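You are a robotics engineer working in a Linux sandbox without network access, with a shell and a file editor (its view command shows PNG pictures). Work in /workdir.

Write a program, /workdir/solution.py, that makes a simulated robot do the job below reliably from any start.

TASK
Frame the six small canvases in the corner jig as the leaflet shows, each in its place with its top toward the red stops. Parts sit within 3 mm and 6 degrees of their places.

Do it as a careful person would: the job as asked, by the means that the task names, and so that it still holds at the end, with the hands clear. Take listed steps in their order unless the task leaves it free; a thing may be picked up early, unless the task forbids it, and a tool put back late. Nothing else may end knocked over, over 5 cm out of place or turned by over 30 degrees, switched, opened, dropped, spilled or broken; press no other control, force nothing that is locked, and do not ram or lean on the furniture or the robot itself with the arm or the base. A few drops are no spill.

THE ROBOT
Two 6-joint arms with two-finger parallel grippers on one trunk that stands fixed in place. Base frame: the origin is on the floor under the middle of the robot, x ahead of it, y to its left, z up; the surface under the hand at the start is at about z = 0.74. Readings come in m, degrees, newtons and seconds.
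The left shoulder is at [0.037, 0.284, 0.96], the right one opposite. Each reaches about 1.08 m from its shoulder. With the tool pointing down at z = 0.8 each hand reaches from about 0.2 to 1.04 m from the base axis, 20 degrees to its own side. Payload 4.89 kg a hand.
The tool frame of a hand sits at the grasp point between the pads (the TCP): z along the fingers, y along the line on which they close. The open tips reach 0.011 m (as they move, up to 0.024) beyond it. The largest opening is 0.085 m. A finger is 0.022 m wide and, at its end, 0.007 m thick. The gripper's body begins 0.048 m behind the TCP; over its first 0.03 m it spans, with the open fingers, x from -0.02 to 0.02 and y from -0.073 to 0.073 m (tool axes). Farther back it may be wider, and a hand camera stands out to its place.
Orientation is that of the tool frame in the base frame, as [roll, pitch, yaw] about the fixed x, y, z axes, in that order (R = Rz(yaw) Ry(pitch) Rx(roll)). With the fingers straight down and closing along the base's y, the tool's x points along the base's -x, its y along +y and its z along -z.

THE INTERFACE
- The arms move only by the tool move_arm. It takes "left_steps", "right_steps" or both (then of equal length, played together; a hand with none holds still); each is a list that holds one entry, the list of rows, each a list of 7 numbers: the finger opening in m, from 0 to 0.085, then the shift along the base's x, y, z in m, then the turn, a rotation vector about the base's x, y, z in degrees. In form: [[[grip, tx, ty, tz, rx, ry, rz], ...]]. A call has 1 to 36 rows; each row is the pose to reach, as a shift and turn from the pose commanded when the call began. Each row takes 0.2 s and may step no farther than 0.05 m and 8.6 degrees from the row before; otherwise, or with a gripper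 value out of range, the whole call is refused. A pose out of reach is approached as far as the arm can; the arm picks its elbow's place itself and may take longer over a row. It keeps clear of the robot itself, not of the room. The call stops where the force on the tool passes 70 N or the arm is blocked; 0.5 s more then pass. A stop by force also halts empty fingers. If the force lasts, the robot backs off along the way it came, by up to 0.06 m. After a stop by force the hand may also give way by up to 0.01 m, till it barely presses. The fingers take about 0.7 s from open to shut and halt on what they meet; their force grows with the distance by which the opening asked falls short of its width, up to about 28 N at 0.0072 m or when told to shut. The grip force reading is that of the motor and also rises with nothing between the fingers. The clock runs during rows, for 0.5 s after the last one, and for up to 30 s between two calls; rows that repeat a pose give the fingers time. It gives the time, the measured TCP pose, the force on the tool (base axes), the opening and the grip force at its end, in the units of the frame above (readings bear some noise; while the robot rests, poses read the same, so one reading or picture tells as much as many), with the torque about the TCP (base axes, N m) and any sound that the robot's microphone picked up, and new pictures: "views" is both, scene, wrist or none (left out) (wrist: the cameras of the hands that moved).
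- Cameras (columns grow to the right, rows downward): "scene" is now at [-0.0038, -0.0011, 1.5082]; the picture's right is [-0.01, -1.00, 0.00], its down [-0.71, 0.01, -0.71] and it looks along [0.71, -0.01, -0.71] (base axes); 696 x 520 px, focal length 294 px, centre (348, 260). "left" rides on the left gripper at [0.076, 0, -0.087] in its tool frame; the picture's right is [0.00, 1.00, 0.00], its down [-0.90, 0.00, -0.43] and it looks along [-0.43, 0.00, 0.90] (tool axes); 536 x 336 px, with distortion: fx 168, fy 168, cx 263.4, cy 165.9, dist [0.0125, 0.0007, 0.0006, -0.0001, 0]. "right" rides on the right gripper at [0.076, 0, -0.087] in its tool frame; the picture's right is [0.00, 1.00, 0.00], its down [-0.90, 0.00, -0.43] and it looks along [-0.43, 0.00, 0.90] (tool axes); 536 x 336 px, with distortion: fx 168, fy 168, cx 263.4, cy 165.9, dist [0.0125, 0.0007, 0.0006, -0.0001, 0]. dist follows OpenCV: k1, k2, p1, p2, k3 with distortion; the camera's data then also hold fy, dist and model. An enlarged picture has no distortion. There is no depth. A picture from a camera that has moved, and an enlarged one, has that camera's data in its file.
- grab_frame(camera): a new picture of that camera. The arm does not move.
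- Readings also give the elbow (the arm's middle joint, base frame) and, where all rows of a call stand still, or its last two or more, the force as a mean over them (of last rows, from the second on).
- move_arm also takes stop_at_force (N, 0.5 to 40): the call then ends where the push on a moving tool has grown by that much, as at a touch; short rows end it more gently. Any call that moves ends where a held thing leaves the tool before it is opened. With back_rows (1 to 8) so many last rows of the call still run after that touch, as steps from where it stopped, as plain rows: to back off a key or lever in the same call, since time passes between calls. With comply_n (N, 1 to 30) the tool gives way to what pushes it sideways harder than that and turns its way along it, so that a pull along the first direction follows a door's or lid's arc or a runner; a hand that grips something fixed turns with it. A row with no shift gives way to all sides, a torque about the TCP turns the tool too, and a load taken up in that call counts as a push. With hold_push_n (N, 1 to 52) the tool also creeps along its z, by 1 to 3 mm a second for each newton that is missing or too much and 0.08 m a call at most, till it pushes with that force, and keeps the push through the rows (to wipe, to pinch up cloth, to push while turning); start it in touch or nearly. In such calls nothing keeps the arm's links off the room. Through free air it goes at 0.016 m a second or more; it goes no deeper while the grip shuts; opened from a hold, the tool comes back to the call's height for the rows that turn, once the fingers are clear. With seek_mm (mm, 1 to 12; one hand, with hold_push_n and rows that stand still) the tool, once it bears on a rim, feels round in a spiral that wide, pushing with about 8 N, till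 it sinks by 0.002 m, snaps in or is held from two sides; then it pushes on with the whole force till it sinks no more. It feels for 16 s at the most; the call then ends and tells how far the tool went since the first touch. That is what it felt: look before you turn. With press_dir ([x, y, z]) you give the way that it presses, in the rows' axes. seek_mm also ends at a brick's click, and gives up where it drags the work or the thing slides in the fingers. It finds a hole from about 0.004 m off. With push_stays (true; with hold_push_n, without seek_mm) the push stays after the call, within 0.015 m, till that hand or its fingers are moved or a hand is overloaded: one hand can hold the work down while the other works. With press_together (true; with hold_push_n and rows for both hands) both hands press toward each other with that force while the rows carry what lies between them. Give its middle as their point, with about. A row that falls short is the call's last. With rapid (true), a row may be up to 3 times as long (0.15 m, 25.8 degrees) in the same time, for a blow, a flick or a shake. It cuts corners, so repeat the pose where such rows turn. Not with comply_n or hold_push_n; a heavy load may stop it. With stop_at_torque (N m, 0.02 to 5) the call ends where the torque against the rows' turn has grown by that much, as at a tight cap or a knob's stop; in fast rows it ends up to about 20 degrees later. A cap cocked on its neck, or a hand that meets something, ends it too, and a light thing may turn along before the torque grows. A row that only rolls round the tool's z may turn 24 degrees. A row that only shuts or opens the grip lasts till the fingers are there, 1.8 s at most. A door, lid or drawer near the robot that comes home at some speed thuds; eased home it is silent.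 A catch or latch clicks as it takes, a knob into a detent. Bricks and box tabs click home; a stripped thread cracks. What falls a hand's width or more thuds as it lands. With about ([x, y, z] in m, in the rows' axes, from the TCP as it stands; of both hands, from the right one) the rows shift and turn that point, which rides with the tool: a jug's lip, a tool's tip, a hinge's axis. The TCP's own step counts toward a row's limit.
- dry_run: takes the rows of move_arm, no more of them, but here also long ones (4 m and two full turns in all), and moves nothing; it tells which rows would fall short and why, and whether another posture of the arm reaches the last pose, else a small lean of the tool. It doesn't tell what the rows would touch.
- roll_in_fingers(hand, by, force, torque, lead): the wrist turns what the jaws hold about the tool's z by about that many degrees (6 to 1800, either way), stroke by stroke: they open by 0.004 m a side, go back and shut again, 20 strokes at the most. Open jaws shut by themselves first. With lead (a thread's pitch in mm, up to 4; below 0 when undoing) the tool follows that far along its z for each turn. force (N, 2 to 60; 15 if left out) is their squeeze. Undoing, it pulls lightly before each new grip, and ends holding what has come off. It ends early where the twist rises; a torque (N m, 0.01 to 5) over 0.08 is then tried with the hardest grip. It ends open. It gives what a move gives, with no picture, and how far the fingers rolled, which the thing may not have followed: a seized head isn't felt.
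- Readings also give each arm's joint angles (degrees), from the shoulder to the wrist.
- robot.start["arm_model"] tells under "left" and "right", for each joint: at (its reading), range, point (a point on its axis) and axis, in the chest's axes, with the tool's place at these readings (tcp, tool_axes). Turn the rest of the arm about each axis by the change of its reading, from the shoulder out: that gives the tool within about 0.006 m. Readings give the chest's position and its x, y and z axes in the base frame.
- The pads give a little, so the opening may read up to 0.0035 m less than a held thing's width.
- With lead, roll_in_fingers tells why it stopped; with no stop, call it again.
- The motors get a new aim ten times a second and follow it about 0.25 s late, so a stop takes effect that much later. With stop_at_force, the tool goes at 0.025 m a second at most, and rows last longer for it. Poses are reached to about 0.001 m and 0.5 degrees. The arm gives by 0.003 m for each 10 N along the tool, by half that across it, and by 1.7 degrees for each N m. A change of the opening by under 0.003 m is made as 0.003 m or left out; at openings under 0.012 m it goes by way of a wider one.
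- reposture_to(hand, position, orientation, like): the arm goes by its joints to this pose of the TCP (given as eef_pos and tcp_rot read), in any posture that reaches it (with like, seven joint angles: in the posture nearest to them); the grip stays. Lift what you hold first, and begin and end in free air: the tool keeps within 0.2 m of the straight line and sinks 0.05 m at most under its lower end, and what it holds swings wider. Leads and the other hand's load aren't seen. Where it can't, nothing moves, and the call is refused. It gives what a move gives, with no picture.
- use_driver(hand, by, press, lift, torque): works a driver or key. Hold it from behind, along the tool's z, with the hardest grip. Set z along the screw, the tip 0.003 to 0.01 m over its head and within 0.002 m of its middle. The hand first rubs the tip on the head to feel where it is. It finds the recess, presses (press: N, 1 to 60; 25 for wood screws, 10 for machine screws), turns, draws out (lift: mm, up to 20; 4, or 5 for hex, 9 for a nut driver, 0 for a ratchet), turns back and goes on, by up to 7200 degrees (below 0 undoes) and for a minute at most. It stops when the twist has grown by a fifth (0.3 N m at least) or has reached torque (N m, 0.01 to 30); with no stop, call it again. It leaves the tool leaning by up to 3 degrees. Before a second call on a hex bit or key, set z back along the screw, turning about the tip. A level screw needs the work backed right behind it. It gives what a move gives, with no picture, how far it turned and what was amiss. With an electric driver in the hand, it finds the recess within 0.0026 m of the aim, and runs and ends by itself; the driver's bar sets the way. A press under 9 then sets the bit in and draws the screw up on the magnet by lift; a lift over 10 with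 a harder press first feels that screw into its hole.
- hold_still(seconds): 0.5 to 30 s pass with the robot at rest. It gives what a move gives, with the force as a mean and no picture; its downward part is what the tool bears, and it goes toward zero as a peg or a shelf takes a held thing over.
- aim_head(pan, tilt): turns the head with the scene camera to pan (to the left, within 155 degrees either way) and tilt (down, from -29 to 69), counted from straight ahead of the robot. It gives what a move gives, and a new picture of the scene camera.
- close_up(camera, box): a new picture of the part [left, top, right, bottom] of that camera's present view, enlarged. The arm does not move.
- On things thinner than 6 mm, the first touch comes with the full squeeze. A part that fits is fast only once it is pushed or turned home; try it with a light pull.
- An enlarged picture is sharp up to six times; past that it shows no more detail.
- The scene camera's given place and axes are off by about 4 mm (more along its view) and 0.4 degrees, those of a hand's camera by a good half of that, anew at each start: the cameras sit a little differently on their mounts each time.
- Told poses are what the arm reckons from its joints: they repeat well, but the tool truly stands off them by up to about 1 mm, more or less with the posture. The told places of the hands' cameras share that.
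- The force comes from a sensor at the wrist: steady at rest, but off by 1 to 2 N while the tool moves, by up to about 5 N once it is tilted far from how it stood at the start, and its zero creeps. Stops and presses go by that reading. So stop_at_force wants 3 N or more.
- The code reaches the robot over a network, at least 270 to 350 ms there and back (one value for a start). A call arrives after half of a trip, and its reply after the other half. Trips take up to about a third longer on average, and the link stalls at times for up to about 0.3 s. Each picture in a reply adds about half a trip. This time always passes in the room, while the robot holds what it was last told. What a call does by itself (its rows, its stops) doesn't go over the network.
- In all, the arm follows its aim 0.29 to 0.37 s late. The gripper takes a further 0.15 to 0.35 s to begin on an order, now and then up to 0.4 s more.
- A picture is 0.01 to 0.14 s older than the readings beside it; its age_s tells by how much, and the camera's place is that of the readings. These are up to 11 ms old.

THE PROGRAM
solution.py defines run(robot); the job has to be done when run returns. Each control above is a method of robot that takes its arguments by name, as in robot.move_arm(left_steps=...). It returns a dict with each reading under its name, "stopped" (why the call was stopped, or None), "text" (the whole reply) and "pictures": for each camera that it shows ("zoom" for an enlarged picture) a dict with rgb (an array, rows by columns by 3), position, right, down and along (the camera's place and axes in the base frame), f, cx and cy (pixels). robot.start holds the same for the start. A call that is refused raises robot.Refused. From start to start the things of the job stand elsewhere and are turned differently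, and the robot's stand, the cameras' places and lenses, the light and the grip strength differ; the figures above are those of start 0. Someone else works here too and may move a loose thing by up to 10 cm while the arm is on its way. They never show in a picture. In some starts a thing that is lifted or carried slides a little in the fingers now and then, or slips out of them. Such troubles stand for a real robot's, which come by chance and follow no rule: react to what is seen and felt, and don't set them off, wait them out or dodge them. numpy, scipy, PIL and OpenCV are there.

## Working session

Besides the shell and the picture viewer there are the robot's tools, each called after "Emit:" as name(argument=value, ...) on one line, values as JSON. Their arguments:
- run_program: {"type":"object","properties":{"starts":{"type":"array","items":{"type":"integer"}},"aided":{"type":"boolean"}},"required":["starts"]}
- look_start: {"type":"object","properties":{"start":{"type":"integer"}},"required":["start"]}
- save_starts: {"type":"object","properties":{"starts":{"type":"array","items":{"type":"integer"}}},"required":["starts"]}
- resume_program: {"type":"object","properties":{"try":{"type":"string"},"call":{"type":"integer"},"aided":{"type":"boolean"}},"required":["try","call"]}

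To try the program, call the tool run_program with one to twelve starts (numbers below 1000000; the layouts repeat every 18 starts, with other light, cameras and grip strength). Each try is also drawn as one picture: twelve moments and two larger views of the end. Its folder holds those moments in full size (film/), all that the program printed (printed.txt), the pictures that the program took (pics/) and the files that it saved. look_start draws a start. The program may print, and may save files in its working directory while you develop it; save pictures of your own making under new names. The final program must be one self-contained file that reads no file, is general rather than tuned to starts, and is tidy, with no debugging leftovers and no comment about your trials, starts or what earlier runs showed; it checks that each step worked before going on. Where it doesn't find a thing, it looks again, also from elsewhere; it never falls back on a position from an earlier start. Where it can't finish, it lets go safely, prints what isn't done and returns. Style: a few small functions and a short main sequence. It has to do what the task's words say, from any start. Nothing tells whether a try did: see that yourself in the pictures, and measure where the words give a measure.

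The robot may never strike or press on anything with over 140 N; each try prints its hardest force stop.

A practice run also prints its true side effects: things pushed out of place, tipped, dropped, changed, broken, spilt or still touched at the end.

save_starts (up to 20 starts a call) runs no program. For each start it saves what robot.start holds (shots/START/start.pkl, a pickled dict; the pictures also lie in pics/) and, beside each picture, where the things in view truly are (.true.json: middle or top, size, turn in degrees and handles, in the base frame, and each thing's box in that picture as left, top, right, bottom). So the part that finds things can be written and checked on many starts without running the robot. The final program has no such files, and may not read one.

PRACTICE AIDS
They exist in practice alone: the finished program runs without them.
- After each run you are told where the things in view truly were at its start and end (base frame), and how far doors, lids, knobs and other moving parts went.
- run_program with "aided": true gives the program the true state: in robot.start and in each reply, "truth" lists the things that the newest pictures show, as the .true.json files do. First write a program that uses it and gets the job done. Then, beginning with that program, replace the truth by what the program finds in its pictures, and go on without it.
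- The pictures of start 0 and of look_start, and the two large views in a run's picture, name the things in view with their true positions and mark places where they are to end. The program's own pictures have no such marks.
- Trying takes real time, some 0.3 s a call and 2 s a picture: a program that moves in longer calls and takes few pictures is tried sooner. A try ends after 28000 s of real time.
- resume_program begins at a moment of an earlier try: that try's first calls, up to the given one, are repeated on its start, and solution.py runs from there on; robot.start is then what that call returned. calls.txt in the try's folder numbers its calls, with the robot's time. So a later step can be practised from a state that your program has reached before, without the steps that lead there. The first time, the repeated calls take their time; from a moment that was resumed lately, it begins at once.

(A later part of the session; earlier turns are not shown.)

```bash
cd /workdir/dev; cat p1_shapes.py p2_vision.py
```

```text
"""Frames six small canvases in the corner jig, in the order of the leaflet.

The head camera finds the parts. Each is then measured by a hand camera, picked up,
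measured again in the fingers over its seat, lowered until it bears, and checked.
Poses are 4 x 4 matrices in the base frame, in metres; outlines are given in mm.
"""
import functools
import itertools
from collections import namedtuple
from dataclasses import dataclass

import cv2
import numpy as np
from scipy import fft, ndimage, optimize
from scipy.spatial.transform import Rotation

MM = 0.001
DEG = np.pi / 180
TABLE_Z = 0.74
PLATE = 0.009
HOVER = 0.045


class Setback(Exception):
    """A step did not work, but may be tried anew."""


# ---------------------------------------------------------------- geometry

def pose(x=0.0, y=0.0, z=0.0, yaw=0.0):
    """A level pose; yaw in degrees."""
    c, s = np.cos(yaw * DEG), np.sin(yaw * DEG)
    return np.array([[c, -s, 0, x], [s, c, 0, y], [0, 0, 1, z], [0, 0, 0, 1.0]])


def turn(x=0.0, y=0.0, z=0.0):
    """A rotation vector in degrees, as a pose."""
    return twist([0, 0, 0, x * DEG, y * DEG, z * DEG])


def twist(step):
    """A shift followed by a rotation vector in radians, as a pose."""
    result = pose(*step[:3])
    result[:3, :3] = cv2.Rodrigues(np.array(step[3:], float))[0]
    return result


def untwist(T):
    return np.r_[T[:3, 3], Rotation.from_matrix(T[:3, :3]).as_rotvec()]


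def inv(T):
    return np.linalg.inv(T)


def apply(T, points):
    return np.asarray(points) @ T[:3, :3].T + T[:3, 3]


def yaw_of(T):
    return np.arctan2(T[1, 0], T[0, 0]) / DEG


def angle_between(A, B):
    return np.arccos(np.clip((np.sum(A[:3, :3] * B[:3, :3]) - 1) / 2, -1, 1)) / DEG


def wrap(degrees):
    return (degrees + 180) % 360 - 180


def unit(vectors):
    return vectors / (np.linalg.norm(vectors, axis=-1, keepdims=True) + 1e-12)


def cross(a, b):
    return np.array([a[1] * b[2] - a[2] * b[1], a[2] * b[0] - a[0] * b[2], a[0] * b[1] - a[1] * b[0]])


def leeway(x=0.0, y=0.0, z=0.0, rx=0.0, ry=0.0, rz=0.0):
    """How far a pose may be off along and about its axes, given in mm and degrees."""
    return np.array([x * MM, y * MM, z * MM, rx * DEG, ry * DEG, rz * DEG])


# ---------------------------------------------------------------- shapes

def rectangle(half_x, half_y, x=0.0, y=0.0):
    return np.array([[1, 1], [-1, 1], [-1, -1], [1, -1]]) * [half_x, half_y] + np.array([x, y], float)


def circle(radius, x, y):
    angles = np.arange(16) * np.pi / 8
    return np.c_[np.cos(angles), np.sin(angles)] * radius + [x, y]


def inset(outline, by):
    sides = unit(np.roll(outline, -1, 0) - outline)
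    inward = np.sign(cv2.contourArea(np.float32(outline), True)) * sides[:, ::-1] * [-1, 1]
    before = np.roll(inward, 1, 0)
    return outline + by * (inward + before) / (1 + np.sum(inward * before, 1))[:, None]


def prism(outline, bottom, top):
    return [(outline, bottom), (outline, top)]


class Shape:
    """A solid made of lofts, each a list of (outline, height) rings."""

    def __init__(self, *lofts, spacing=2.0):
        edges, self.faces = [], []
        for loft in lofts:
            rings = [np.c_[outline, np.full(len(outline), z)] * MM for outline, z in loft]
            self.faces += [rings[0], rings[-1]]
            for ring in rings:
                edges += zip(ring, np.roll(ring, -1, 0))
            for low, high in zip(rings, rings[1:]):
                self.faces += list(np.stack([low, np.roll(low, -1, 0), np.roll(high, -1, 0), high], 1))
                if len(low) < 16:
                    edges += zip(low, high)
        self.points, self.tangents = sample_edges(edges, spacing * MM)
        self.corners = np.unique(np.vstack(self.faces), axis=0)
        self.triangles = np.array([f[[0, i, i + 1]] for f in self.faces for i in range(1, len(f) - 1)])
        self.face_starts = np.cumsum([0] + [len(f) - 2 for f in self.faces[:-1]])

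    def hides(self, points, eye):
        """Which points lie behind the solid, seen from the eye (all in its own frame)."""
        a, b, c = np.float32(self.triangles - eye).transpose(1, 0, 2)
        rays = np.float32(points - eye)
        u, v, w = rays @ np.cross(a, b).T, rays @ np.cross(b, c).T, rays @ np.cross(c, a).T
        share = np.sum(a * np.cross(b, c), 1) / (u + v + w + 1e-20)
        limit = 1 - 0.3 * MM / np.linalg.norm(rays, axis=1, keepdims=True)
        hits = (np.sign(u) == np.sign(v)) & (np.sign(u) == np.sign(w)) & (share > 0) & (share < limit)
        return np.logical_xor.reduceat(hits, self.face_starts, axis=1).any(1)


def sample_edges(edges, spacing):
    points, tangents = [], []
    for a, b in edges:
        count = max(1, round(np.linalg.norm(b - a) / spacing))
        points.append(a + np.outer((np.arange(count) + 0.5) / count, b - a))
        tangents.append(np.tile(unit(b - a), (count, 1)))
    return np.vstack(points), np.vstack(tangents)


# A grip: its place across the part (mm), the direction across the jaws' line of closing (degrees), the
# width between the jaws (mm), the tips' height (mm) for seating the part (None if it cannot be seated
# so) and at the lowest, and how far the jaws may stand askew to the part's sides (degrees).
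Grip = namedtuple("Grip", "y yaw width height lowest skew")


@dataclass(eq=False)
class Kind:
    """A kind of part. It looks alike after a turn by period degrees. The hull holds all that stands
    out, gripped is its shape between the jaws, and these close by squeeze (mm) beyond its width."""
    name: str
    shape: Shape
    period: int = 180
    grips: tuple = ()
    most_lean: int = 54
    squeeze: float = 8
    hull: Shape = None
    gripped: Shape = None

    def __post_init__(self):
        self.hull, self.gripped = self.hull or self.shape, self.gripped or self.shape


@dataclass(eq=False)
class Seat:
    """A place in the jig, the seats of the parts that make that place, and how far above it the jaws let go."""
    kind: Kind
    at: np.ndarray
    supports: tuple = ()
    motif: str = None
    drop: float = 0.0

    @property
    def name(self):
        return f"{self.motif} canvas" if self.motif else self.kind.name

    def takes(self, part):
        return part.kind is self.kind and part.motif == self.motif


def bar_kind(name, half_length, pegs):
    along, into = np.array([-1, -1]) / 2 ** 0.5, np.array([-1, 1]) / 2 ** 0.5
    notch = np.array([half_length - 30, -8]) + np.array(
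        [-4.3 * along, -7.0 * along + 12.2 * into, 7.0 * along + 12.2 * into, 4.3 * along])
    end = np.vstack([[half_length - 10, 12], notch, [half_length - 44, -22]])
    flange = np.vstack([end, end[::-1] * [-1, 1]])
    rim = np.array([[half_length, 22], [-half_length, 22], [10 - half_length, 12], [half_length - 10, 12]])
    pins = [[(circle(3, x, -3), 8), (circle(3, x, -3), 13), (circle(2, x, -3), 15.5)] for x in pegs]
    shape = Shape(prism(flange, 0, 8), prism(rim, 0, 24), *pins, spacing=2.5)
    return Kind(name, shape, 360, (Grip(17, 0, 10, 11, 10, 0),), most_lean=36)


def key_kind():
    bow = np.array([[12, 6.8], [0, 4.05], [-12, 6.8], [-12, -6.8], [0, -4.05], [12, -6.8]])
    shape = Shape([(inset(bow, 1.3), 0), (bow, 1.3), (bow, 13.7), (inset(bow, 1.3), 15)], spacing=0.8)
    return Kind("bow tie key", shape, grips=(Grip(0, 0, 13.6, 7, 2.5, 50), Grip(0, 90, 24, None, 2.5, 10)))


def batten_kind():
    strip, pads = rectangle(103, 12), [rectangle(14.7, 24.7, x) for x in (-66, 0, 66)]
    holes = [[(circle(3.6, x, 0), 8)] for x in (-92, 92)]
    blocks = [[(pad, 8), (pad, 14), (inset(pad, 1.5), 16)] for pad in pads]
    shape = Shape(prism(strip, 0, 8), *blocks, *holes, spacing=2.5)
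    return Kind("batten", shape, grips=(Grip(0, 0, 49.4, 4, 2.5, 10), Grip(0, 90, 29.4, 9.2, 9, 0)), most_lean=36)


def canvas_kind():
    face = rectangle(25, 35)
    grips = (Grip(0, 90, 50, 4, 2.5, 30), Grip(0, 0, 70, None, 2.5, 10))
    hull = Shape(prism(face, 0, 15), prism(rectangle(20, 30), 0, 22))
    return Kind("canvas", Shape(prism(face, 0, 14), spacing=1.5), grips=grips, squeeze=1.2, hull=hull,
                gripped=Shape(prism(face - np.sign(face) * [0.5, 0], 0, 14), spacing=1.5))


def jig_kind():
    """The origin lies on the plate, x points to the red stops."""
    plate, label = rectangle(124, 140), rectangle(5.6, 30, 115.3)
    corner = np.array([[0, 0], [0, -40], [14, -40], [14, 14], [-40, 14], [-40, 0]]) + [101.6, 117.6]
    stops = [corner * signs for signs in itertools.product((1, -1), repeat=2)]
    blocks = [[(stop, 0), (stop, 8.7), (inset(stop, 1.5), 12)] for stop in stops]
    shape = Shape(prism(plate, -PLATE / MM, 0), [(label, 0)], *blocks, spacing=3)
    return Kind("jig", shape)


def tip_reach(opening):
    """How far the finger tips lie beyond the TCP."""
    return np.interp(opening / MM, [14, 30, 50, 70, 85], [24.1, 23.5, 20.8, 16.2, 11]) * MM


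def finger_pads(opening):
    tip, half = tip_reach(opening) / MM, opening / MM / 2
    pads = [rectangle(11, 3.3, 0, side * (half + 3.3)) for side in (1, -1)]
    return [[(pad, tip - 37.6), (pad, tip - 3.2), (pad * [0.7, 1], tip)] for pad in pads]


@functools.lru_cache(maxsize=None)
def gripper_shape(opening):
    """Fingers and palm in the tool frame."""
    tip, half = tip_reach(opening) / MM, opening / MM / 2
    links = [[(rectangle(20, 30, 0, side * 43), -70), (rectangle(14, 14, 0, side * (half + 14)), tip - 40),
              (rectangle(7.5, 4.5, 0, side * (half + 6)), tip - 14)] for side in (1, -1)]
    return Shape(*finger_pads(opening), *links, prism(rectangle(32, 40), -120, -48), spacing=4)


LONG_BAR = bar_kind("long bar", 116.8, [])
SHORT_BAR = bar_kind("short bar", 100.8, [-42, 42])
KEY, BATTEN, CANVAS, JIG = key_kind(), batten_kind(), canvas_kind(), jig_kind()
# The wrist, the camera and the box across from it, in the tool frame.
WRIST = Shape(prism(circle(42, 0, 0)[::2], -300, -100), prism(rectangle(18, 16, 78), -115, -80),
              prism(rectangle(12, 22, -43), -125, -85), spacing=8)
# The leaflet leans back; its origin is the middle of its foot.
LEAFLET = Shape([(rectangle(0.5, 210), 0), (rectangle(0.5, 210, 151), 262)], spacing=6)
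LEAFLET_SHADE = Shape([(rectangle(0.5, 217, -6), -10), (rectangle(0.5, 217, 155), 269)], spacing=100)

# The leaflet's steps. The rows of canvases are listed from left to right.
LONG_SEATS = {x: Seat(LONG_BAR, pose(x * 0.079, 0, 0, -90 * x)) for x in (1, -1)}
SHORT_SEATS = {y: Seat(SHORT_BAR, pose(0, y * 0.095, 0, 90 - 90 * y)) for y in (1, -1)}
KEY_SEATS = [Seat(KEY, pose(x * 0.071, y * 0.087, 0, -45 * x * y), (LONG_SEATS[x], SHORT_SEATS[y]), drop=4 * MM)
             for x in (1, -1) for y in (1, -1)]
BATTEN_SEATS = {x: Seat(BATTEN, pose(x * 0.042, 0, 0.008, 90), tuple(SHORT_SEATS.values())) for x in (1, -1)}
ROWS = [[Seat(CANVAS, pose(x * 0.042, y, 0.016, -90), (BATTEN_SEATS[x],), motif)
         for y, motif in zip((0.066, 0, -0.066), motifs)]
        for x, motifs in ((1, ("dandelion", "zebra", "ladybird")), (-1, ("leopard", "ginkgo", "knot")))]
STEPS = [list(LONG_SEATS.values()), list(SHORT_SEATS.values()), KEY_SEATS, list(BATTEN_SEATS.values()), *ROWS]
SEATS = [seat for step in STEPS for seat in step]

# ---------------------------------------------------------------- pictures

class View:
    """A picture without distortion, and the pose of its camera."""

    def __init__(self, picture, correction=np.eye(4)):
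        camera = pose(*picture["position"])
        axes = np.array([picture["right"], picture["down"], picture["along"]]).T
        camera[:3, :3] = Rotation.from_matrix(axes).as_matrix()
        self.camera = camera @ correction
        self.rgb, self.f = picture["rgb"], picture["f"]
        self.centre = np.array([picture["cx"], picture["cy"]]) - 0.5
        self.size = np.array(self.rgb.shape[1::-1])
        self.tone = cv2.GaussianBlur(np.sqrt(self.rgb + np.float32(4)), (0, 0), 0.8)
        self.blockers = []

    def project(self, points):
        local = apply(inv(self.camera), points)
        return local[..., :2] / np.maximum(local[..., 2:], 1e-3) * self.f + self.centre

    def shows(self, points, blockers=()):
        pixels = self.project(points)
        seen = np.all((pixels > 2) & (pixels < self.size - 3), axis=1)
        for shape, at in [*blockers, *self.blockers]:
            if seen.any():
                back = inv(at)
                seen[seen] = ~shape.hides(apply(back, points[seen]), apply(back, self.camera[:3, 3]))
        return seen

    def tones_at(self, pixels):
        return cv2.remap(self.tone, np.float32(pixels), None, cv2.INTER_LINEAR, borderMode=cv2.BORDER_REPLICATE)

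    def colours_at(self, points):
        return self.tones_at(self.project(points)[None])[0] ** 2

    def from_above(self, xs, ys, z):
        """The picture laid on the plane at height z; rows go with x, columns with y."""
        return self.tones_at(self.project(np.stack(np.broadcast_arrays(xs[:, None], ys, z), -1)))


def stitch(tiles):
    """Joins enlarged pictures that were taken from one place into one picture."""
    f = tiles[0]["f"]
    corners = [(np.array([[0, 0], t["rgb"].shape[1::-1]]) - [t["cx"], t["cy"]]) * f / t["f"] for t in tiles]
    low, high = np.min(corners, (0, 1)), np.max(corners, (0, 1))
    rgb = np.zeros((*np.int32(high - low)[::-1], 3), np.uint8)
    for tile, (corner, _) in zip(tiles, corners):
        scale = f / tile["f"]
        matrix = np.c_[np.eye(2) * scale, corner - low + (scale - 1) / 2]
        cv2.warpAffine(tile["rgb"], matrix, rgb.shape[1::-1], rgb, cv2.INTER_CUBIC, cv2.BORDER_TRANSPARENT)
    return dict(tiles[0], rgb=rgb, cx=-low[0], cy=-low[1])


# ---------------------------------------------------------------- fitting a shape to a picture

def edge_samples(view, shape, at, pivot, blockers):
    """Pixels on the shape's visible edges, their normals, and how a twist moves them across."""
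    points = apply(at, shape.points)
    seen = view.shows(points, [(shape, at), *blockers])
    points, tangents = points[seen], shape.tangents[seen] @ at[:3, :3].T
    pixels = view.project(points)
    normals = unit(view.project(points + tangents * 1e-4) - pixels)[:, ::-1] * [-1, 1]
    moved = [view.project(apply(pivot @ twist(step) @ inv(pivot), points)) for step in np.eye(6) * 1e-5]
    return pixels, normals, np.sum((np.array(moved) - pixels) * normals, 2).T / 1e-5


def edges_across(view, pixels, normals, reach):
    """Strength (0 to 1) and exact offset of the edges within reach of each pixel, at half-pixel steps."""
    offsets = np.arange(-2 * reach - 2, 2 * reach + 3) / 2
    lines = pixels[:, None] + normals[:, None] * offsets[:, None]
    tones = sum(view.tones_at(lines + normals[:, None, ::-1] * [-s, s]) for s in (-2.4, -0.8, 0.8, 2.4)) / 4
    slope = np.linalg.norm(tones[:, 2:] - tones[:, :-2], axis=2)
    before, here, after = slope[:, :-2], slope[:, 1:-1], slope[:, 2:]
    strength = np.where((here > before) & (here >= after), here ** 2 / (here ** 2 + 0.4 ** 2), 0)
    return np.float32(strength), offsets[2:-2] + 0.25 * (before - after) / (before - 2 * here + after - 1e-6)


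def search_step(view, pixels, normals, jacobian, basis):
    """Tries a grid of twists within the basis; gives the best, a narrower basis and the grid's pitch."""
    _, effects, axes = np.linalg.svd(jacobian @ basis / len(pixels) ** 0.5, full_matrices=False)
    basis, pitch = basis @ axes.T, 0.4
    while np.prod(2 * np.round(effects / pitch) + 1) > 3000:
        pitch *= 1.1
    grids = [np.arange(-n, n + 1) * pitch / (e + 1e-9) for e, n in zip(effects, np.round(effects / pitch))]
    trials = np.stack(np.meshgrid(*grids), -1).reshape(-1, len(grids))
    shifts = np.float32(trials) @ np.float32(jacobian @ basis).T
    reach = int(min(np.abs(shifts).max() + 3 * pitch + 2, 250))
    width = 2 * int(2 * pitch) + 3
    strength = cv2.blur(cv2.dilate(edges_across(view, pixels, normals, reach)[0], np.ones((1, width))), (width, 1))
    columns = np.clip(np.rint(2 * (shifts + reach)), 0, 4 * reach).astype(int)
    scores = strength[np.arange(len(pixels)), columns].mean(1) - 0.005 * np.sum(trials ** 2, 1)
    return basis @ trials[scores.argmax()], basis * np.minimum(1, 3 * pitch / (effects + 1e-9)), pitch


def fit(view, shape, guess, span, blockers=(), pivot=np.eye(4)):
    """The pose within span of the guess at which the shape's edges lie on the picture's, and a score
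    from 0 to 1. The span holds along and about the pivot, a frame fixed in the shape."""
    at, basis, pitch = guess, np.diag(span)[:, span > 0], np.inf
    for _ in range(8):
        pixels, normals, jacobian = edge_samples(view, shape, at, at @ pivot, blockers)
        if len(pixels) < 12:
            return guess, 0.0
        if pitch < 0.7:
            break
        step, basis, pitch = search_step(view, pixels, normals, jacobian, basis)
        at = at @ pivot @ twist(step) @ inv(pivot)
    strength, offsets = edges_across(view, pixels, normals, 4)
    moved = untwist(inv(guess @ pivot) @ at @ pivot) / (span + 1e-9) * (span > 0)
    jacobian, step, rows = jacobian * span, np.zeros(6), np.arange(len(pixels))
    for tolerance in (1.5, 1.0, 0.7, 0.7, 0.7):
        support = strength * np.exp(-0.5 * ((offsets - (jacobian @ step)[:, None]) / tolerance) ** 2)
        best = support.argmax(1)
        weighted = jacobian.T * support[rows, best]
        step = np.linalg.solve(weighted @ jacobian + 4 * np.eye(6), weighted @ offsets[rows, best] - 4 * moved)
    return at @ pivot @ twist(step * span) @ inv(pivot), float(support.max(1).mean())


# ---------------------------------------------------------------- finding things on the table

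class Finder:
    """Slides a shape's level edges over a picture that is laid flat at the height of each."""
    CELL = 2 * MM

    def __init__(self, view, low, high):
        self.view, self.low, self.spectra = view, np.array(low), {}
        self.middle = (self.low + high) / 2
        self.size = [fft.next_fast_len(int(n)) for n in (high - self.low) / self.CELL]

    def spectrum(self, level):
        """Of the edges in a plane: complex numbers whose angle is twice that of the edge."""
        if level not in self.spectra:
            xs, ys = [a + (np.arange(2 * n) - 0.5) * self.CELL / 2 for a, n in zip(self.low, self.size)]
            along_x, along_y = np.gradient(self.view.from_above(xs, ys, level * self.CELL), axis=(0, 1))
            field = np.sum((along_x + 1j * along_y) ** 2, 2)
            field = (field / (np.abs(field) + 0.3 ** 2)).reshape(self.size[0], 2, -1, 2).mean((1, 3))
            self.spectra[level] = fft.fft2(np.complex64(ndimage.gaussian_filter(field, 0.7)))
        return self.spectra[level]

    def scores(self, shape, at):
        eye = apply(inv(pose(*self.middle) @ at), self.view.camera[:3, 3])
        tangents = shape.tangents @ at[:3, :3].T
        seen = ~shape.hides(shape.points, eye) & (np.abs(tangents[:, 2]) < 0.3)
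        cells = np.rint(apply(at, shape.points[seen]) / self.CELL).astype(int)
        edges, total = -(tangents[seen] @ [1, 1j, 0]) ** 2, 0
        for level in np.unique(cells[:, 2]):
            template, here = np.zeros(self.size, np.complex64), cells[:, 2] == level
            np.add.at(template, tuple((cells[here, :2] % self.size).T), edges[here])
            total = total + self.spectrum(level) * fft.fft2(template).conj()
        return fft.ifft2(total).real / len(cells)

    def candidates(self, kind, resting):
        """The likely poses of a kind, best first; resting gives its height and lean."""
        radius = np.linalg.norm(kind.shape.corners[:, :2], axis=1).max()
        best, yaws = np.full(self.size, -1.0), np.zeros(self.size)
        for yaw in np.arange(0, kind.period, 0.005 / radius / DEG):
            scores = self.scores(kind.shape, pose(yaw=yaw) @ resting)
            yaws[scores > best] = yaw
            best = np.maximum(best, scores)
        cells = np.argwhere(best == ndimage.maximum_filter(best, 5))
        cells = cells[np.argsort(-best[tuple(cells.T)])[:1000]]
        return [pose(*(self.low + cell * self.CELL), 0, yaws[tuple(cell)]) @ resting for cell in cells]


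def footprint(shape, at):
    return cv2.convexHull(np.float32(apply(at, shape.corners)[:, :2] / MM))


def overlap(outline, other):
    """The share of a footprint that another one covers."""
    return cv2.intersectConvexConvex(outline, other)[0] / cv2.contourArea(outline)


def find_table(view):
    """The corners (near right, far left) of the dark table top's part that the arms reach."""
    xs, ys = np.arange(0.25, 1.35, 2 * MM), np.arange(-0.85, 0.6, 2 * MM)
    light = view.from_above(xs, ys, TABLE_Z).sum(2)
    profile = np.median(light[:, (ys > 0.25) & (ys < 0.55)], axis=1)
    back = np.argmax(np.diff(profile) * (xs[1:] > 0.85))
    front = np.argmax(np.diff(profile) * (np.abs(xs[back] - xs[1:] - 0.58) < 0.1))
    right = np.argmin(np.diff(np.percentile(light[front + 10:back - 10], 20, axis=0)) * (ys[1:] < -0.4))
    return np.array([xs[front], ys[right]]) + MM, np.array([xs[back], ys[-1]]) + MM


def find_jig(view, low, high):
    guesses = Finder(view, low, high).candidates(JIG, pose(z=TABLE_Z + PLATE))[:2]
    at, score = max((fit(view, JIG.shape, guess, leeway(5, 5, rz=3)) for guess in guesses), key=lambda f: f[1])
    stops = np.array([[0.108, y, 0.012] for y in (-0.124, -0.1, 0.1, 0.124)])

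    def redness(turned):
        colours = view.colours_at(apply(turned, stops))
        return np.median(colours[:, 0] / colours[:, 1])
    return max(at, at @ pose(yaw=180), key=redness), score


def find_parts(view, finder, kinds, taken):
    """(kind, pose) for as many of the listed kinds as the picture shows outside the taken footprints."""
    found, taken = [], list(taken)

    def share_shown(kind, at):
        outline = footprint(kind.shape, at)
        is_free = all(overlap(outline, other) < 0.15 for other in taken)
        return is_free and view.shows(apply(at, kind.shape.points[::3])).mean()

    for group in ([LONG_BAR, SHORT_BAR, BATTEN], [CANVAS], [KEY]):
        wanted, fits = [kind for kind in kinds if kind in group], []
        for kind in filter(wanted.count, group):
            guesses = (at for at in finder.candidates(kind, pose(z=TABLE_Z)) if share_shown(kind, at) > 0.5)
            for guess in itertools.islice(guesses, 25):
                at, score = fit(view, kind.shape, guess, leeway(6, 6, 3, rz=20 if kind is KEY else 5))
                fits.append((kind, at, score * share_shown(kind, at) ** 0.5))
        for kind, at, score in sorted(fits, key=lambda f: -f[2]):
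            if score > 0.42 and kind in wanted and share_shown(kind, at):
                found.append((kind, at))
                taken.append(footprint(kind.shape, at))
                wanted.remove(kind)
    return found
```

```bash
cd /workdir/dev; cat p3_arm.py p4_plan.py
```

```text
# ---------------------------------------------------------------- the arms

def tool_pose(position, yaw, lean=0.0):
    """Fingers down; at yaw 0 the camera is toward the robot, and a positive lean raises it."""
    return pose(*position, yaw) @ turn(y=180 + lean)


def raised(at, height):
    return pose(z=height) @ at


class Camera:
    """Takes enlarged pictures; the correction makes up for how it sits on its mount."""

    def __init__(self, robot, name, picture):
        self.robot, self.name, self.whole, self.correction = robot, name, View(picture), np.eye(4)

    def enlarge(self, pixels):
        size = self.whole.size
        pixels = np.clip(pixels, 0, size)
        half = size * np.clip(np.max((np.ptp(pixels, axis=0) + 8) / size), 1 / 6, 1) / 2
        middle = np.clip((pixels.min(0) + pixels.max(0)) / 2, half, size - half)
        box = np.rint(np.r_[middle - half, middle + half]).astype(int).tolist()
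        return self.robot.close_up(camera=self.name, box=box)["pictures"]["zoom"]

    def look(self, points, tiles=1):
        pixels = self.whole.project(points)
        (left, top), (right, bottom) = np.clip([pixels.min(0), pixels.max(0)], 0, self.whole.size)
        cuts = np.linspace(left, right, tiles + 1)
        pictures = [self.enlarge([[a, top], [b, bottom]]) for a, b in zip(cuts, cuts[1:])]
        return View(stitch(pictures) if tiles > 1 else pictures[0], self.correction)

    def calibrate(self, view, shape, at, span):
        """Corrects the camera, and the view, by a shape whose pose is known."""
        seen, score = fit(view, shape, at, span, pivot=inv(at) @ view.camera)
        if score < 0.3:
            raise Setback(f"the {self.name} camera could not be checked")
        change = inv(view.camera) @ at @ inv(seen) @ view.camera
        self.correction, view.camera = self.correction @ change, view.camera @ change


class Arm:
    REACH, ROLL_LIMIT = 0.808, 168

    def __init__(self, robot, side):
        self.robot, self.side, self.sign = robot, side, 1 if side == "right" else -1
        self.base = np.array([0.06, -0.42 * self.sign, 0.96])
        self.note(robot.start)
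        self.asked, self.camera = min(self.opening, 0.085), Camera(robot, side, robot.start["pictures"][side])
        self.home = tool_pose((0.5, -0.28, 1.27) if side == "right" else (0.45, 0.4, 1.27), 0)
        self.load = None
        self.mount = inv(self.tool) @ self.camera.whole.camera

    def note(self, reply):
        self.tool = pose(*reply[self.side + "_eef_pos"])
        self.tool[:3, :3] = Rotation.from_euler("xyz", reply[self.side + "_tcp_rot"], degrees=True).as_matrix()
        self.opening, self.squeeze = reply[self.side + "_gripper_width"], reply[self.side + "_grip_force"]

    def wrist(self, position, axis):
        """The forearm's end, and the tool's x axis at no roll, for a TCP and a direction of the fingers."""
        centre = position - 0.242 * axis
        x, y, _ = centre - self.base
        heading = np.arctan2(y, x) - self.sign * np.arcsin(0.134 / max(np.hypot(x, y), 0.2))
        across = np.array([-np.sin(heading), np.cos(heading), 0])
        inward = unit(cross(across, axis))
        return centre + 0.1 * inward - 0.127 * self.sign * across, inward

    def coordinates(self, tool):
        """TCP, direction of the fingers, and the roll of the last joint."""
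        inward = self.wrist(tool[:3, 3], tool[:3, 2])[1]
        return np.r_[tool[:3, 3], tool[:3, 2], np.arctan2(-inward @ tool[:3, 1], inward @ tool[:3, 0]) / DEG]

    def tool_at(self, coordinates):
        position, axis, roll = coordinates[:3], unit(coordinates[3:6]), coordinates[6]
        inward, tool = self.wrist(position, axis)[1], pose(*position)
        tool[:3, :3] = np.c_[inward, cross(axis, inward), axis]
        return tool @ pose(yaw=roll)

    def reaches(self, tool):
        forearm = self.wrist(tool[:3, 3], tool[:3, 2])[0]
        return (0.2 < np.linalg.norm(forearm - self.base) < self.REACH
                and abs(self.coordinates(tool)[6]) < self.ROLL_LIMIT)

    def path(self, stations, stride=0.04):
        """Poses along straight lines through the stations, with the last joint kept within its range."""
        poses = []
        for a, b in zip(stations, stations[1:]):
            start, end = self.coordinates(a), self.coordinates(b)
            for count in itertools.count(int(np.linalg.norm((end - start)[:3]) / stride) + 1):
                leg = [self.tool_at(c) for c in np.linspace(start, end, count + 1)]
                if all(angle_between(p, q) < 8.2 for p, q in zip(leg, leg[1:])):
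                    break
            poses += leg[1:]
        return poses

    def play(self, poses, **guard):
        """Goes through the poses; tells whether a guarded move ended at a touch."""
        for first in range(0, len(poses), 36):
            rows = [[self.asked, *(at - self.tool)[:3, 3], *untwist(at @ inv(self.tool))[3:] / DEG]
                    for at in poses[first:first + 36]]
            reply = self.robot.move_arm(**{self.side + "_steps": [np.array(rows).tolist()]}, **guard)
            self.note(reply)
            if reply["stopped"] and (not guard or "left the tool" in reply["stopped"]):
                raise Setback(reply["stopped"])
            if reply["stopped"]:
                return True
        return False

    def move(self, *stations, stride=0.04):
        self.play(self.path([self.tool, *stations], stride))

    def feel(self, *stations, stride, force):
        return self.play(self.path([self.tool, *stations], stride), stop_at_force=force)

    def set_jaws(self, opening):
        self.asked = min(opening, 0.085) if opening > 0.012 else 0.0
        self.play([self.tool] * 2)

    def look(self, points):
        self.camera.whole.camera = self.tool @ self.mount
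        view = self.camera.look(points)
        view.blockers = [(gripper_shape(round(self.opening, 3)), self.tool)]
        return view

# ---------------------------------------------------------------- planning

@dataclass(eq=False)
class Part:
    kind: Kind
    at: np.ndarray
    motif: str = None
    seat: "Seat" = None


class Bench:
    """What is known of the table: its corners, the jig, the leaflet and the parts."""

    def __init__(self, robot):
        self.robot, self.arms = robot, [Arm(robot, "left"), Arm(robot, "right")]
        self.head = self.low = self.high = self.jig = self.leaflet = None
        self.parts = []

    def solids(self, near, but=None):
        things = [(JIG.shape, self.jig)] + [(part.kind.shape, part.at) for part in self.parts if part is not but]
        return [(shape, at) for shape, at in things if np.linalg.norm((at - near)[:2, 3]) < 0.25]

    def in_seat(self, seat):
        return next((part for part in self.parts if part.seat is seat), None)


class Obstacles:
    """A map of heights over the table, with the leaflet and the walls."""

    def __init__(self, bench, but=None):
        self.bench, self.origin = bench, bench.low - 0.05
        self.heights = np.full(np.int32((bench.high + 0.05 - self.origin) / MM), TABLE_Z, np.float32)
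        solids = [(JIG.shape, bench.jig, 0)]
        solids += [(part.kind.hull, part.at, 0 if part.seat else 3) for part in bench.parts if part is not but]
        faces = [(apply(at, face), margin) for shape, at, margin in solids for face in shape.faces]
        for face, margin in sorted(faces, key=lambda f: f[0][:, 2].max()):
            outline = [np.int32(np.rint((face[:, :2] - self.origin)[:, ::-1] / MM))]
            cv2.fillPoly(self.heights, outline, face[:, 2].max())
            if margin:
                cv2.polylines(self.heights, outline, True, face[:, 2].max(), 2 * margin)
        self.to_leaflet = inv(bench.leaflet)

    def headroom(self, points):
        """How far the points may sink before one of them meets something."""
        x, y, z = points.T
        if x.max() > self.bench.high[0] + 0.01 or y.min() < self.bench.low[1] - 0.01:
            return -np.inf
        cells = np.clip(np.rint((points[:, :2] - self.origin) / MM), 0, np.array(self.heights.shape) - 1).astype(int)
        behind, aside, _ = apply(self.to_leaflet, points).T
        leaflet = np.where((np.abs(aside) < 0.222) & (behind < 0.19), TABLE_Z + np.minimum(1.73 * (behind + 0.01), 0.27), 0)
        return np.min(z - np.maximum(self.heights[tuple(cells.T)], leaflet))

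    def allow(self, arm, tool, opening, room=1.5 * MM, load=np.zeros((0, 3))):
        """Whether the arm can take this pose with room to spare, with the load's points in its hand."""
        forearm = arm.wrist(tool[:3, 3], tool[:3, 2])[0]
        if not arm.reaches(tool) or forearm[1] < self.bench.low[1] + 0.046 or forearm[2] < TABLE_Z + 0.1:
            return False
        return self.headroom(apply(tool, np.vstack([gripper_shape(round(opening, 3)).points, WRIST.points, load]))) > room

    def allow_descent(self, arm, tool, opening):
        return self.allow(arm, tool, opening) and arm.reaches(raised(tool, HOVER))


# A way to hold a part: the tool's pose in the part's frame, and the opening with which the jaws come down.
Hold = namedtuple("Hold", "grip tool opening skew seats cost")
# A part's next move: to its seat or, without one, to a spot from where it can be put in.
Move = namedtuple("Move", "part arm hold goal seat cost")


def tool_on(grip, yaw, lean, height):
    """The tool's pose in the part's frame, with the lowest corner of the tips at that height."""
    tool, tip = tool_pose((0, 0, 0), yaw, lean), tip_reach(grip.width * MM)
    corners = apply(tool, [[x * MM, 0, tip - z * MM] for x, z in ((7.7, 0), (-7.7, 0), (11, 3.2), (-11, 3.2))])
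    middle = apply(tool, [-np.clip(lean / 6, -6, 6) * MM, 0, tip - 3 * MM])
    return pose(-middle[0], grip.y * MM - middle[1], height * MM - corners[:, 2].min()) @ tool


@functools.lru_cache(maxsize=None)
def holds_for(kind):
    """All ways to hold a kind of part, the surest first."""
    holds, leans = [], range(-kind.most_lean, kind.most_lean + 1, 3)
    for rank, grip in enumerate(kind.grips):
        for skew in range(-grip.skew, grip.skew + 1, 10):
            along, across, z = apply(inv(pose(0, grip.y * MM, 0, grip.yaw + skew)), kind.shape.points).T / MM
            width = 2 * np.abs(across[(np.abs(along) < 15) & (np.abs(across) < 45) & (z > grip.lowest)]).max()
            for flip, lean in itertools.product((0, 180), leans):
                seats = bool(grip.height) and not lean and not skew
                tool = tool_on(grip, grip.yaw + skew + flip, lean, grip.height if seats else grip.lowest)
                cost = rank + abs(lean) / 10 + abs(skew) / (15 if kind is KEY else 5)
                holds.append(Hold(grip, tool, min(width + 9, 85) * MM, skew, seats, cost))
    return sorted(holds, key=lambda hold: hold.cost)


def release_opening(hold):
    return (hold.grip.width + 4) * MM


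def seating_moves(obstacles, part, seat):
    """The moves by which an upright hand could put the part in, wherever it lies now."""
    bench = obstacles.bench
    goals = [bench.jig @ seat.at @ pose(yaw=yaw) for yaw in ((0, 180) if part.kind in (KEY, BATTEN) else (0,))]
    holds = [hold for hold in holds_for(part.kind) if hold.seats]
    return [Move(part, arm, hold, goal, seat, hold.cost) for arm, hold, goal in itertools.product(bench.arms, holds, goals)
            if obstacles.allow_descent(arm, raised(goal, 0.018) @ hold.tool, release_opening(hold))]


def best_from(obstacles, at, moves):
    """The easiest of the moves that can begin with the part at this pose."""
    best = None
    for move in moves:
        if obstacles.allow_descent(move.arm, at @ move.hold.tool, move.hold.opening):
            rolls = np.array([move.arm.coordinates(place @ move.hold.tool)[6] for place in (at, move.goal)])
            cost = move.cost + np.ptp(rolls) / 200 + np.abs(rolls).max() / 400
            if not best or cost < best.cost:
                best = move._replace(cost=cost)
    return best


def free_spots(obstacles, part):
    """Level poses on the bare table with room around them, the handiest first."""
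    bench = obstacles.bench
    bare = np.uint8(obstacles.heights < TABLE_Z + MM)
    room = cv2.distanceTransform(bare, cv2.DIST_L2, 5) * MM
    outline, spots = part.kind.shape.corners * [1, 1, 0], []
    outline = np.vstack([outline, part.kind.shape.points[::4] * [1, 1, 0], [0, 0, 0]])
    for x, y, yaw in itertools.product(np.arange(bench.low[0] + 0.03, bench.jig[0, 3] + 0.12, 0.02),
                                       np.arange(bench.low[1] + 0.15, 0.35, 0.02), range(0, 360, 30)):
        spot = pose(x, y, TABLE_Z, yaw)
        points = apply(spot, outline)[:, :2]
        if np.all(points > bench.low + 0.02):
            least = room[tuple(np.int32((points - obstacles.origin) / MM).T)].min()
            if least > 0.006:
                way = sum(np.linalg.norm((spot - at)[:2, 3]) for at in (part.at, bench.jig))
                spots.append((way + abs(wrap(yaw - yaw_of(part.at))) / 2000 - 10 * min(least, 0.03), spot))
    return [spot for _, spot in sorted(spots, key=lambda s: s[0])]


def staging_move(obstacles, part, seat):
    """A move that brings the part to a spot from where it can be put in."""
    onward = seating_moves(obstacles, part, seat)
    spots = (spot for spot in free_spots(obstacles, part) if best_from(obstacles, spot, onward))
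    spots = list(itertools.islice(spots, 300)) if onward else []
    for hold, arm in itertools.product(holds_for(part.kind), obstacles.bench.arms):
        if obstacles.allow_descent(arm, part.at @ hold.tool, hold.opening):
            for spot in spots:
                if obstacles.allow_descent(arm, spot @ hold.tool, hold.opening):
                    return Move(part, arm, hold, spot, None, hold.cost)
    return None


def next_move(bench, seats):
    """Shares the loose parts out among the empty seats and gives the easiest move."""
    parts = [part for part in bench.parts if not part.seat and any(seat.takes(part) for seat in seats)]
    maps, moves = [Obstacles(bench, part) for part in parts], {}
    costs = np.full((len(parts), len(seats)), 1000.0)
    for (i, part), (j, seat) in itertools.product(enumerate(parts), enumerate(seats)):
        if seat.takes(part):
            move = moves[i, j] = best_from(maps[i], part.at, seating_moves(maps[i], part, seat))
            costs[i, j] = move.cost if move else 20
    for i, j in sorted(zip(*optimize.linear_sum_assignment(costs)), key=lambda pair: costs[pair]):
        if (i, j) in moves and (move := moves[i, j] or staging_move(maps[i], parts[i], seats[j])):
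            return move
    raise Setback(f"no {seats[0].name} was found within reach")


def route(obstacles, arm, goal, load=np.zeros((0, 3))):
    """Stations to the goal, low over the parts and clear of the leaflet and the walls."""
    bench, start = obstacles.bench, arm.tool

    def drawn_in(tool):
        place = arm.coordinates(tool)
        place[:2] = min(place[0], bench.jig[0, 3] - 0.03), max(place[1], bench.low[1] + 0.22)
        return arm.tool_at(place)

    ways = [[start, goal], [start, drawn_in(start), goal], [start, drawn_in(goal), goal],
            [start, drawn_in(start), drawn_in(goal), goal]]
    for heights in (np.arange(0.8, 0.87, 0.015), np.arange(0.88, 1.1, 0.04)):
        for way, height in itertools.product(ways, heights):
            stations = [raised(tool, max(0, height - tool[2, 3])) for tool in way]
            if all(obstacles.allow(arm, tool, arm.opening, 0.012, load) for tool in arm.path(stations, 0.012)):
                return stations + [goal]
    raise Setback("no free way for the arm")
```

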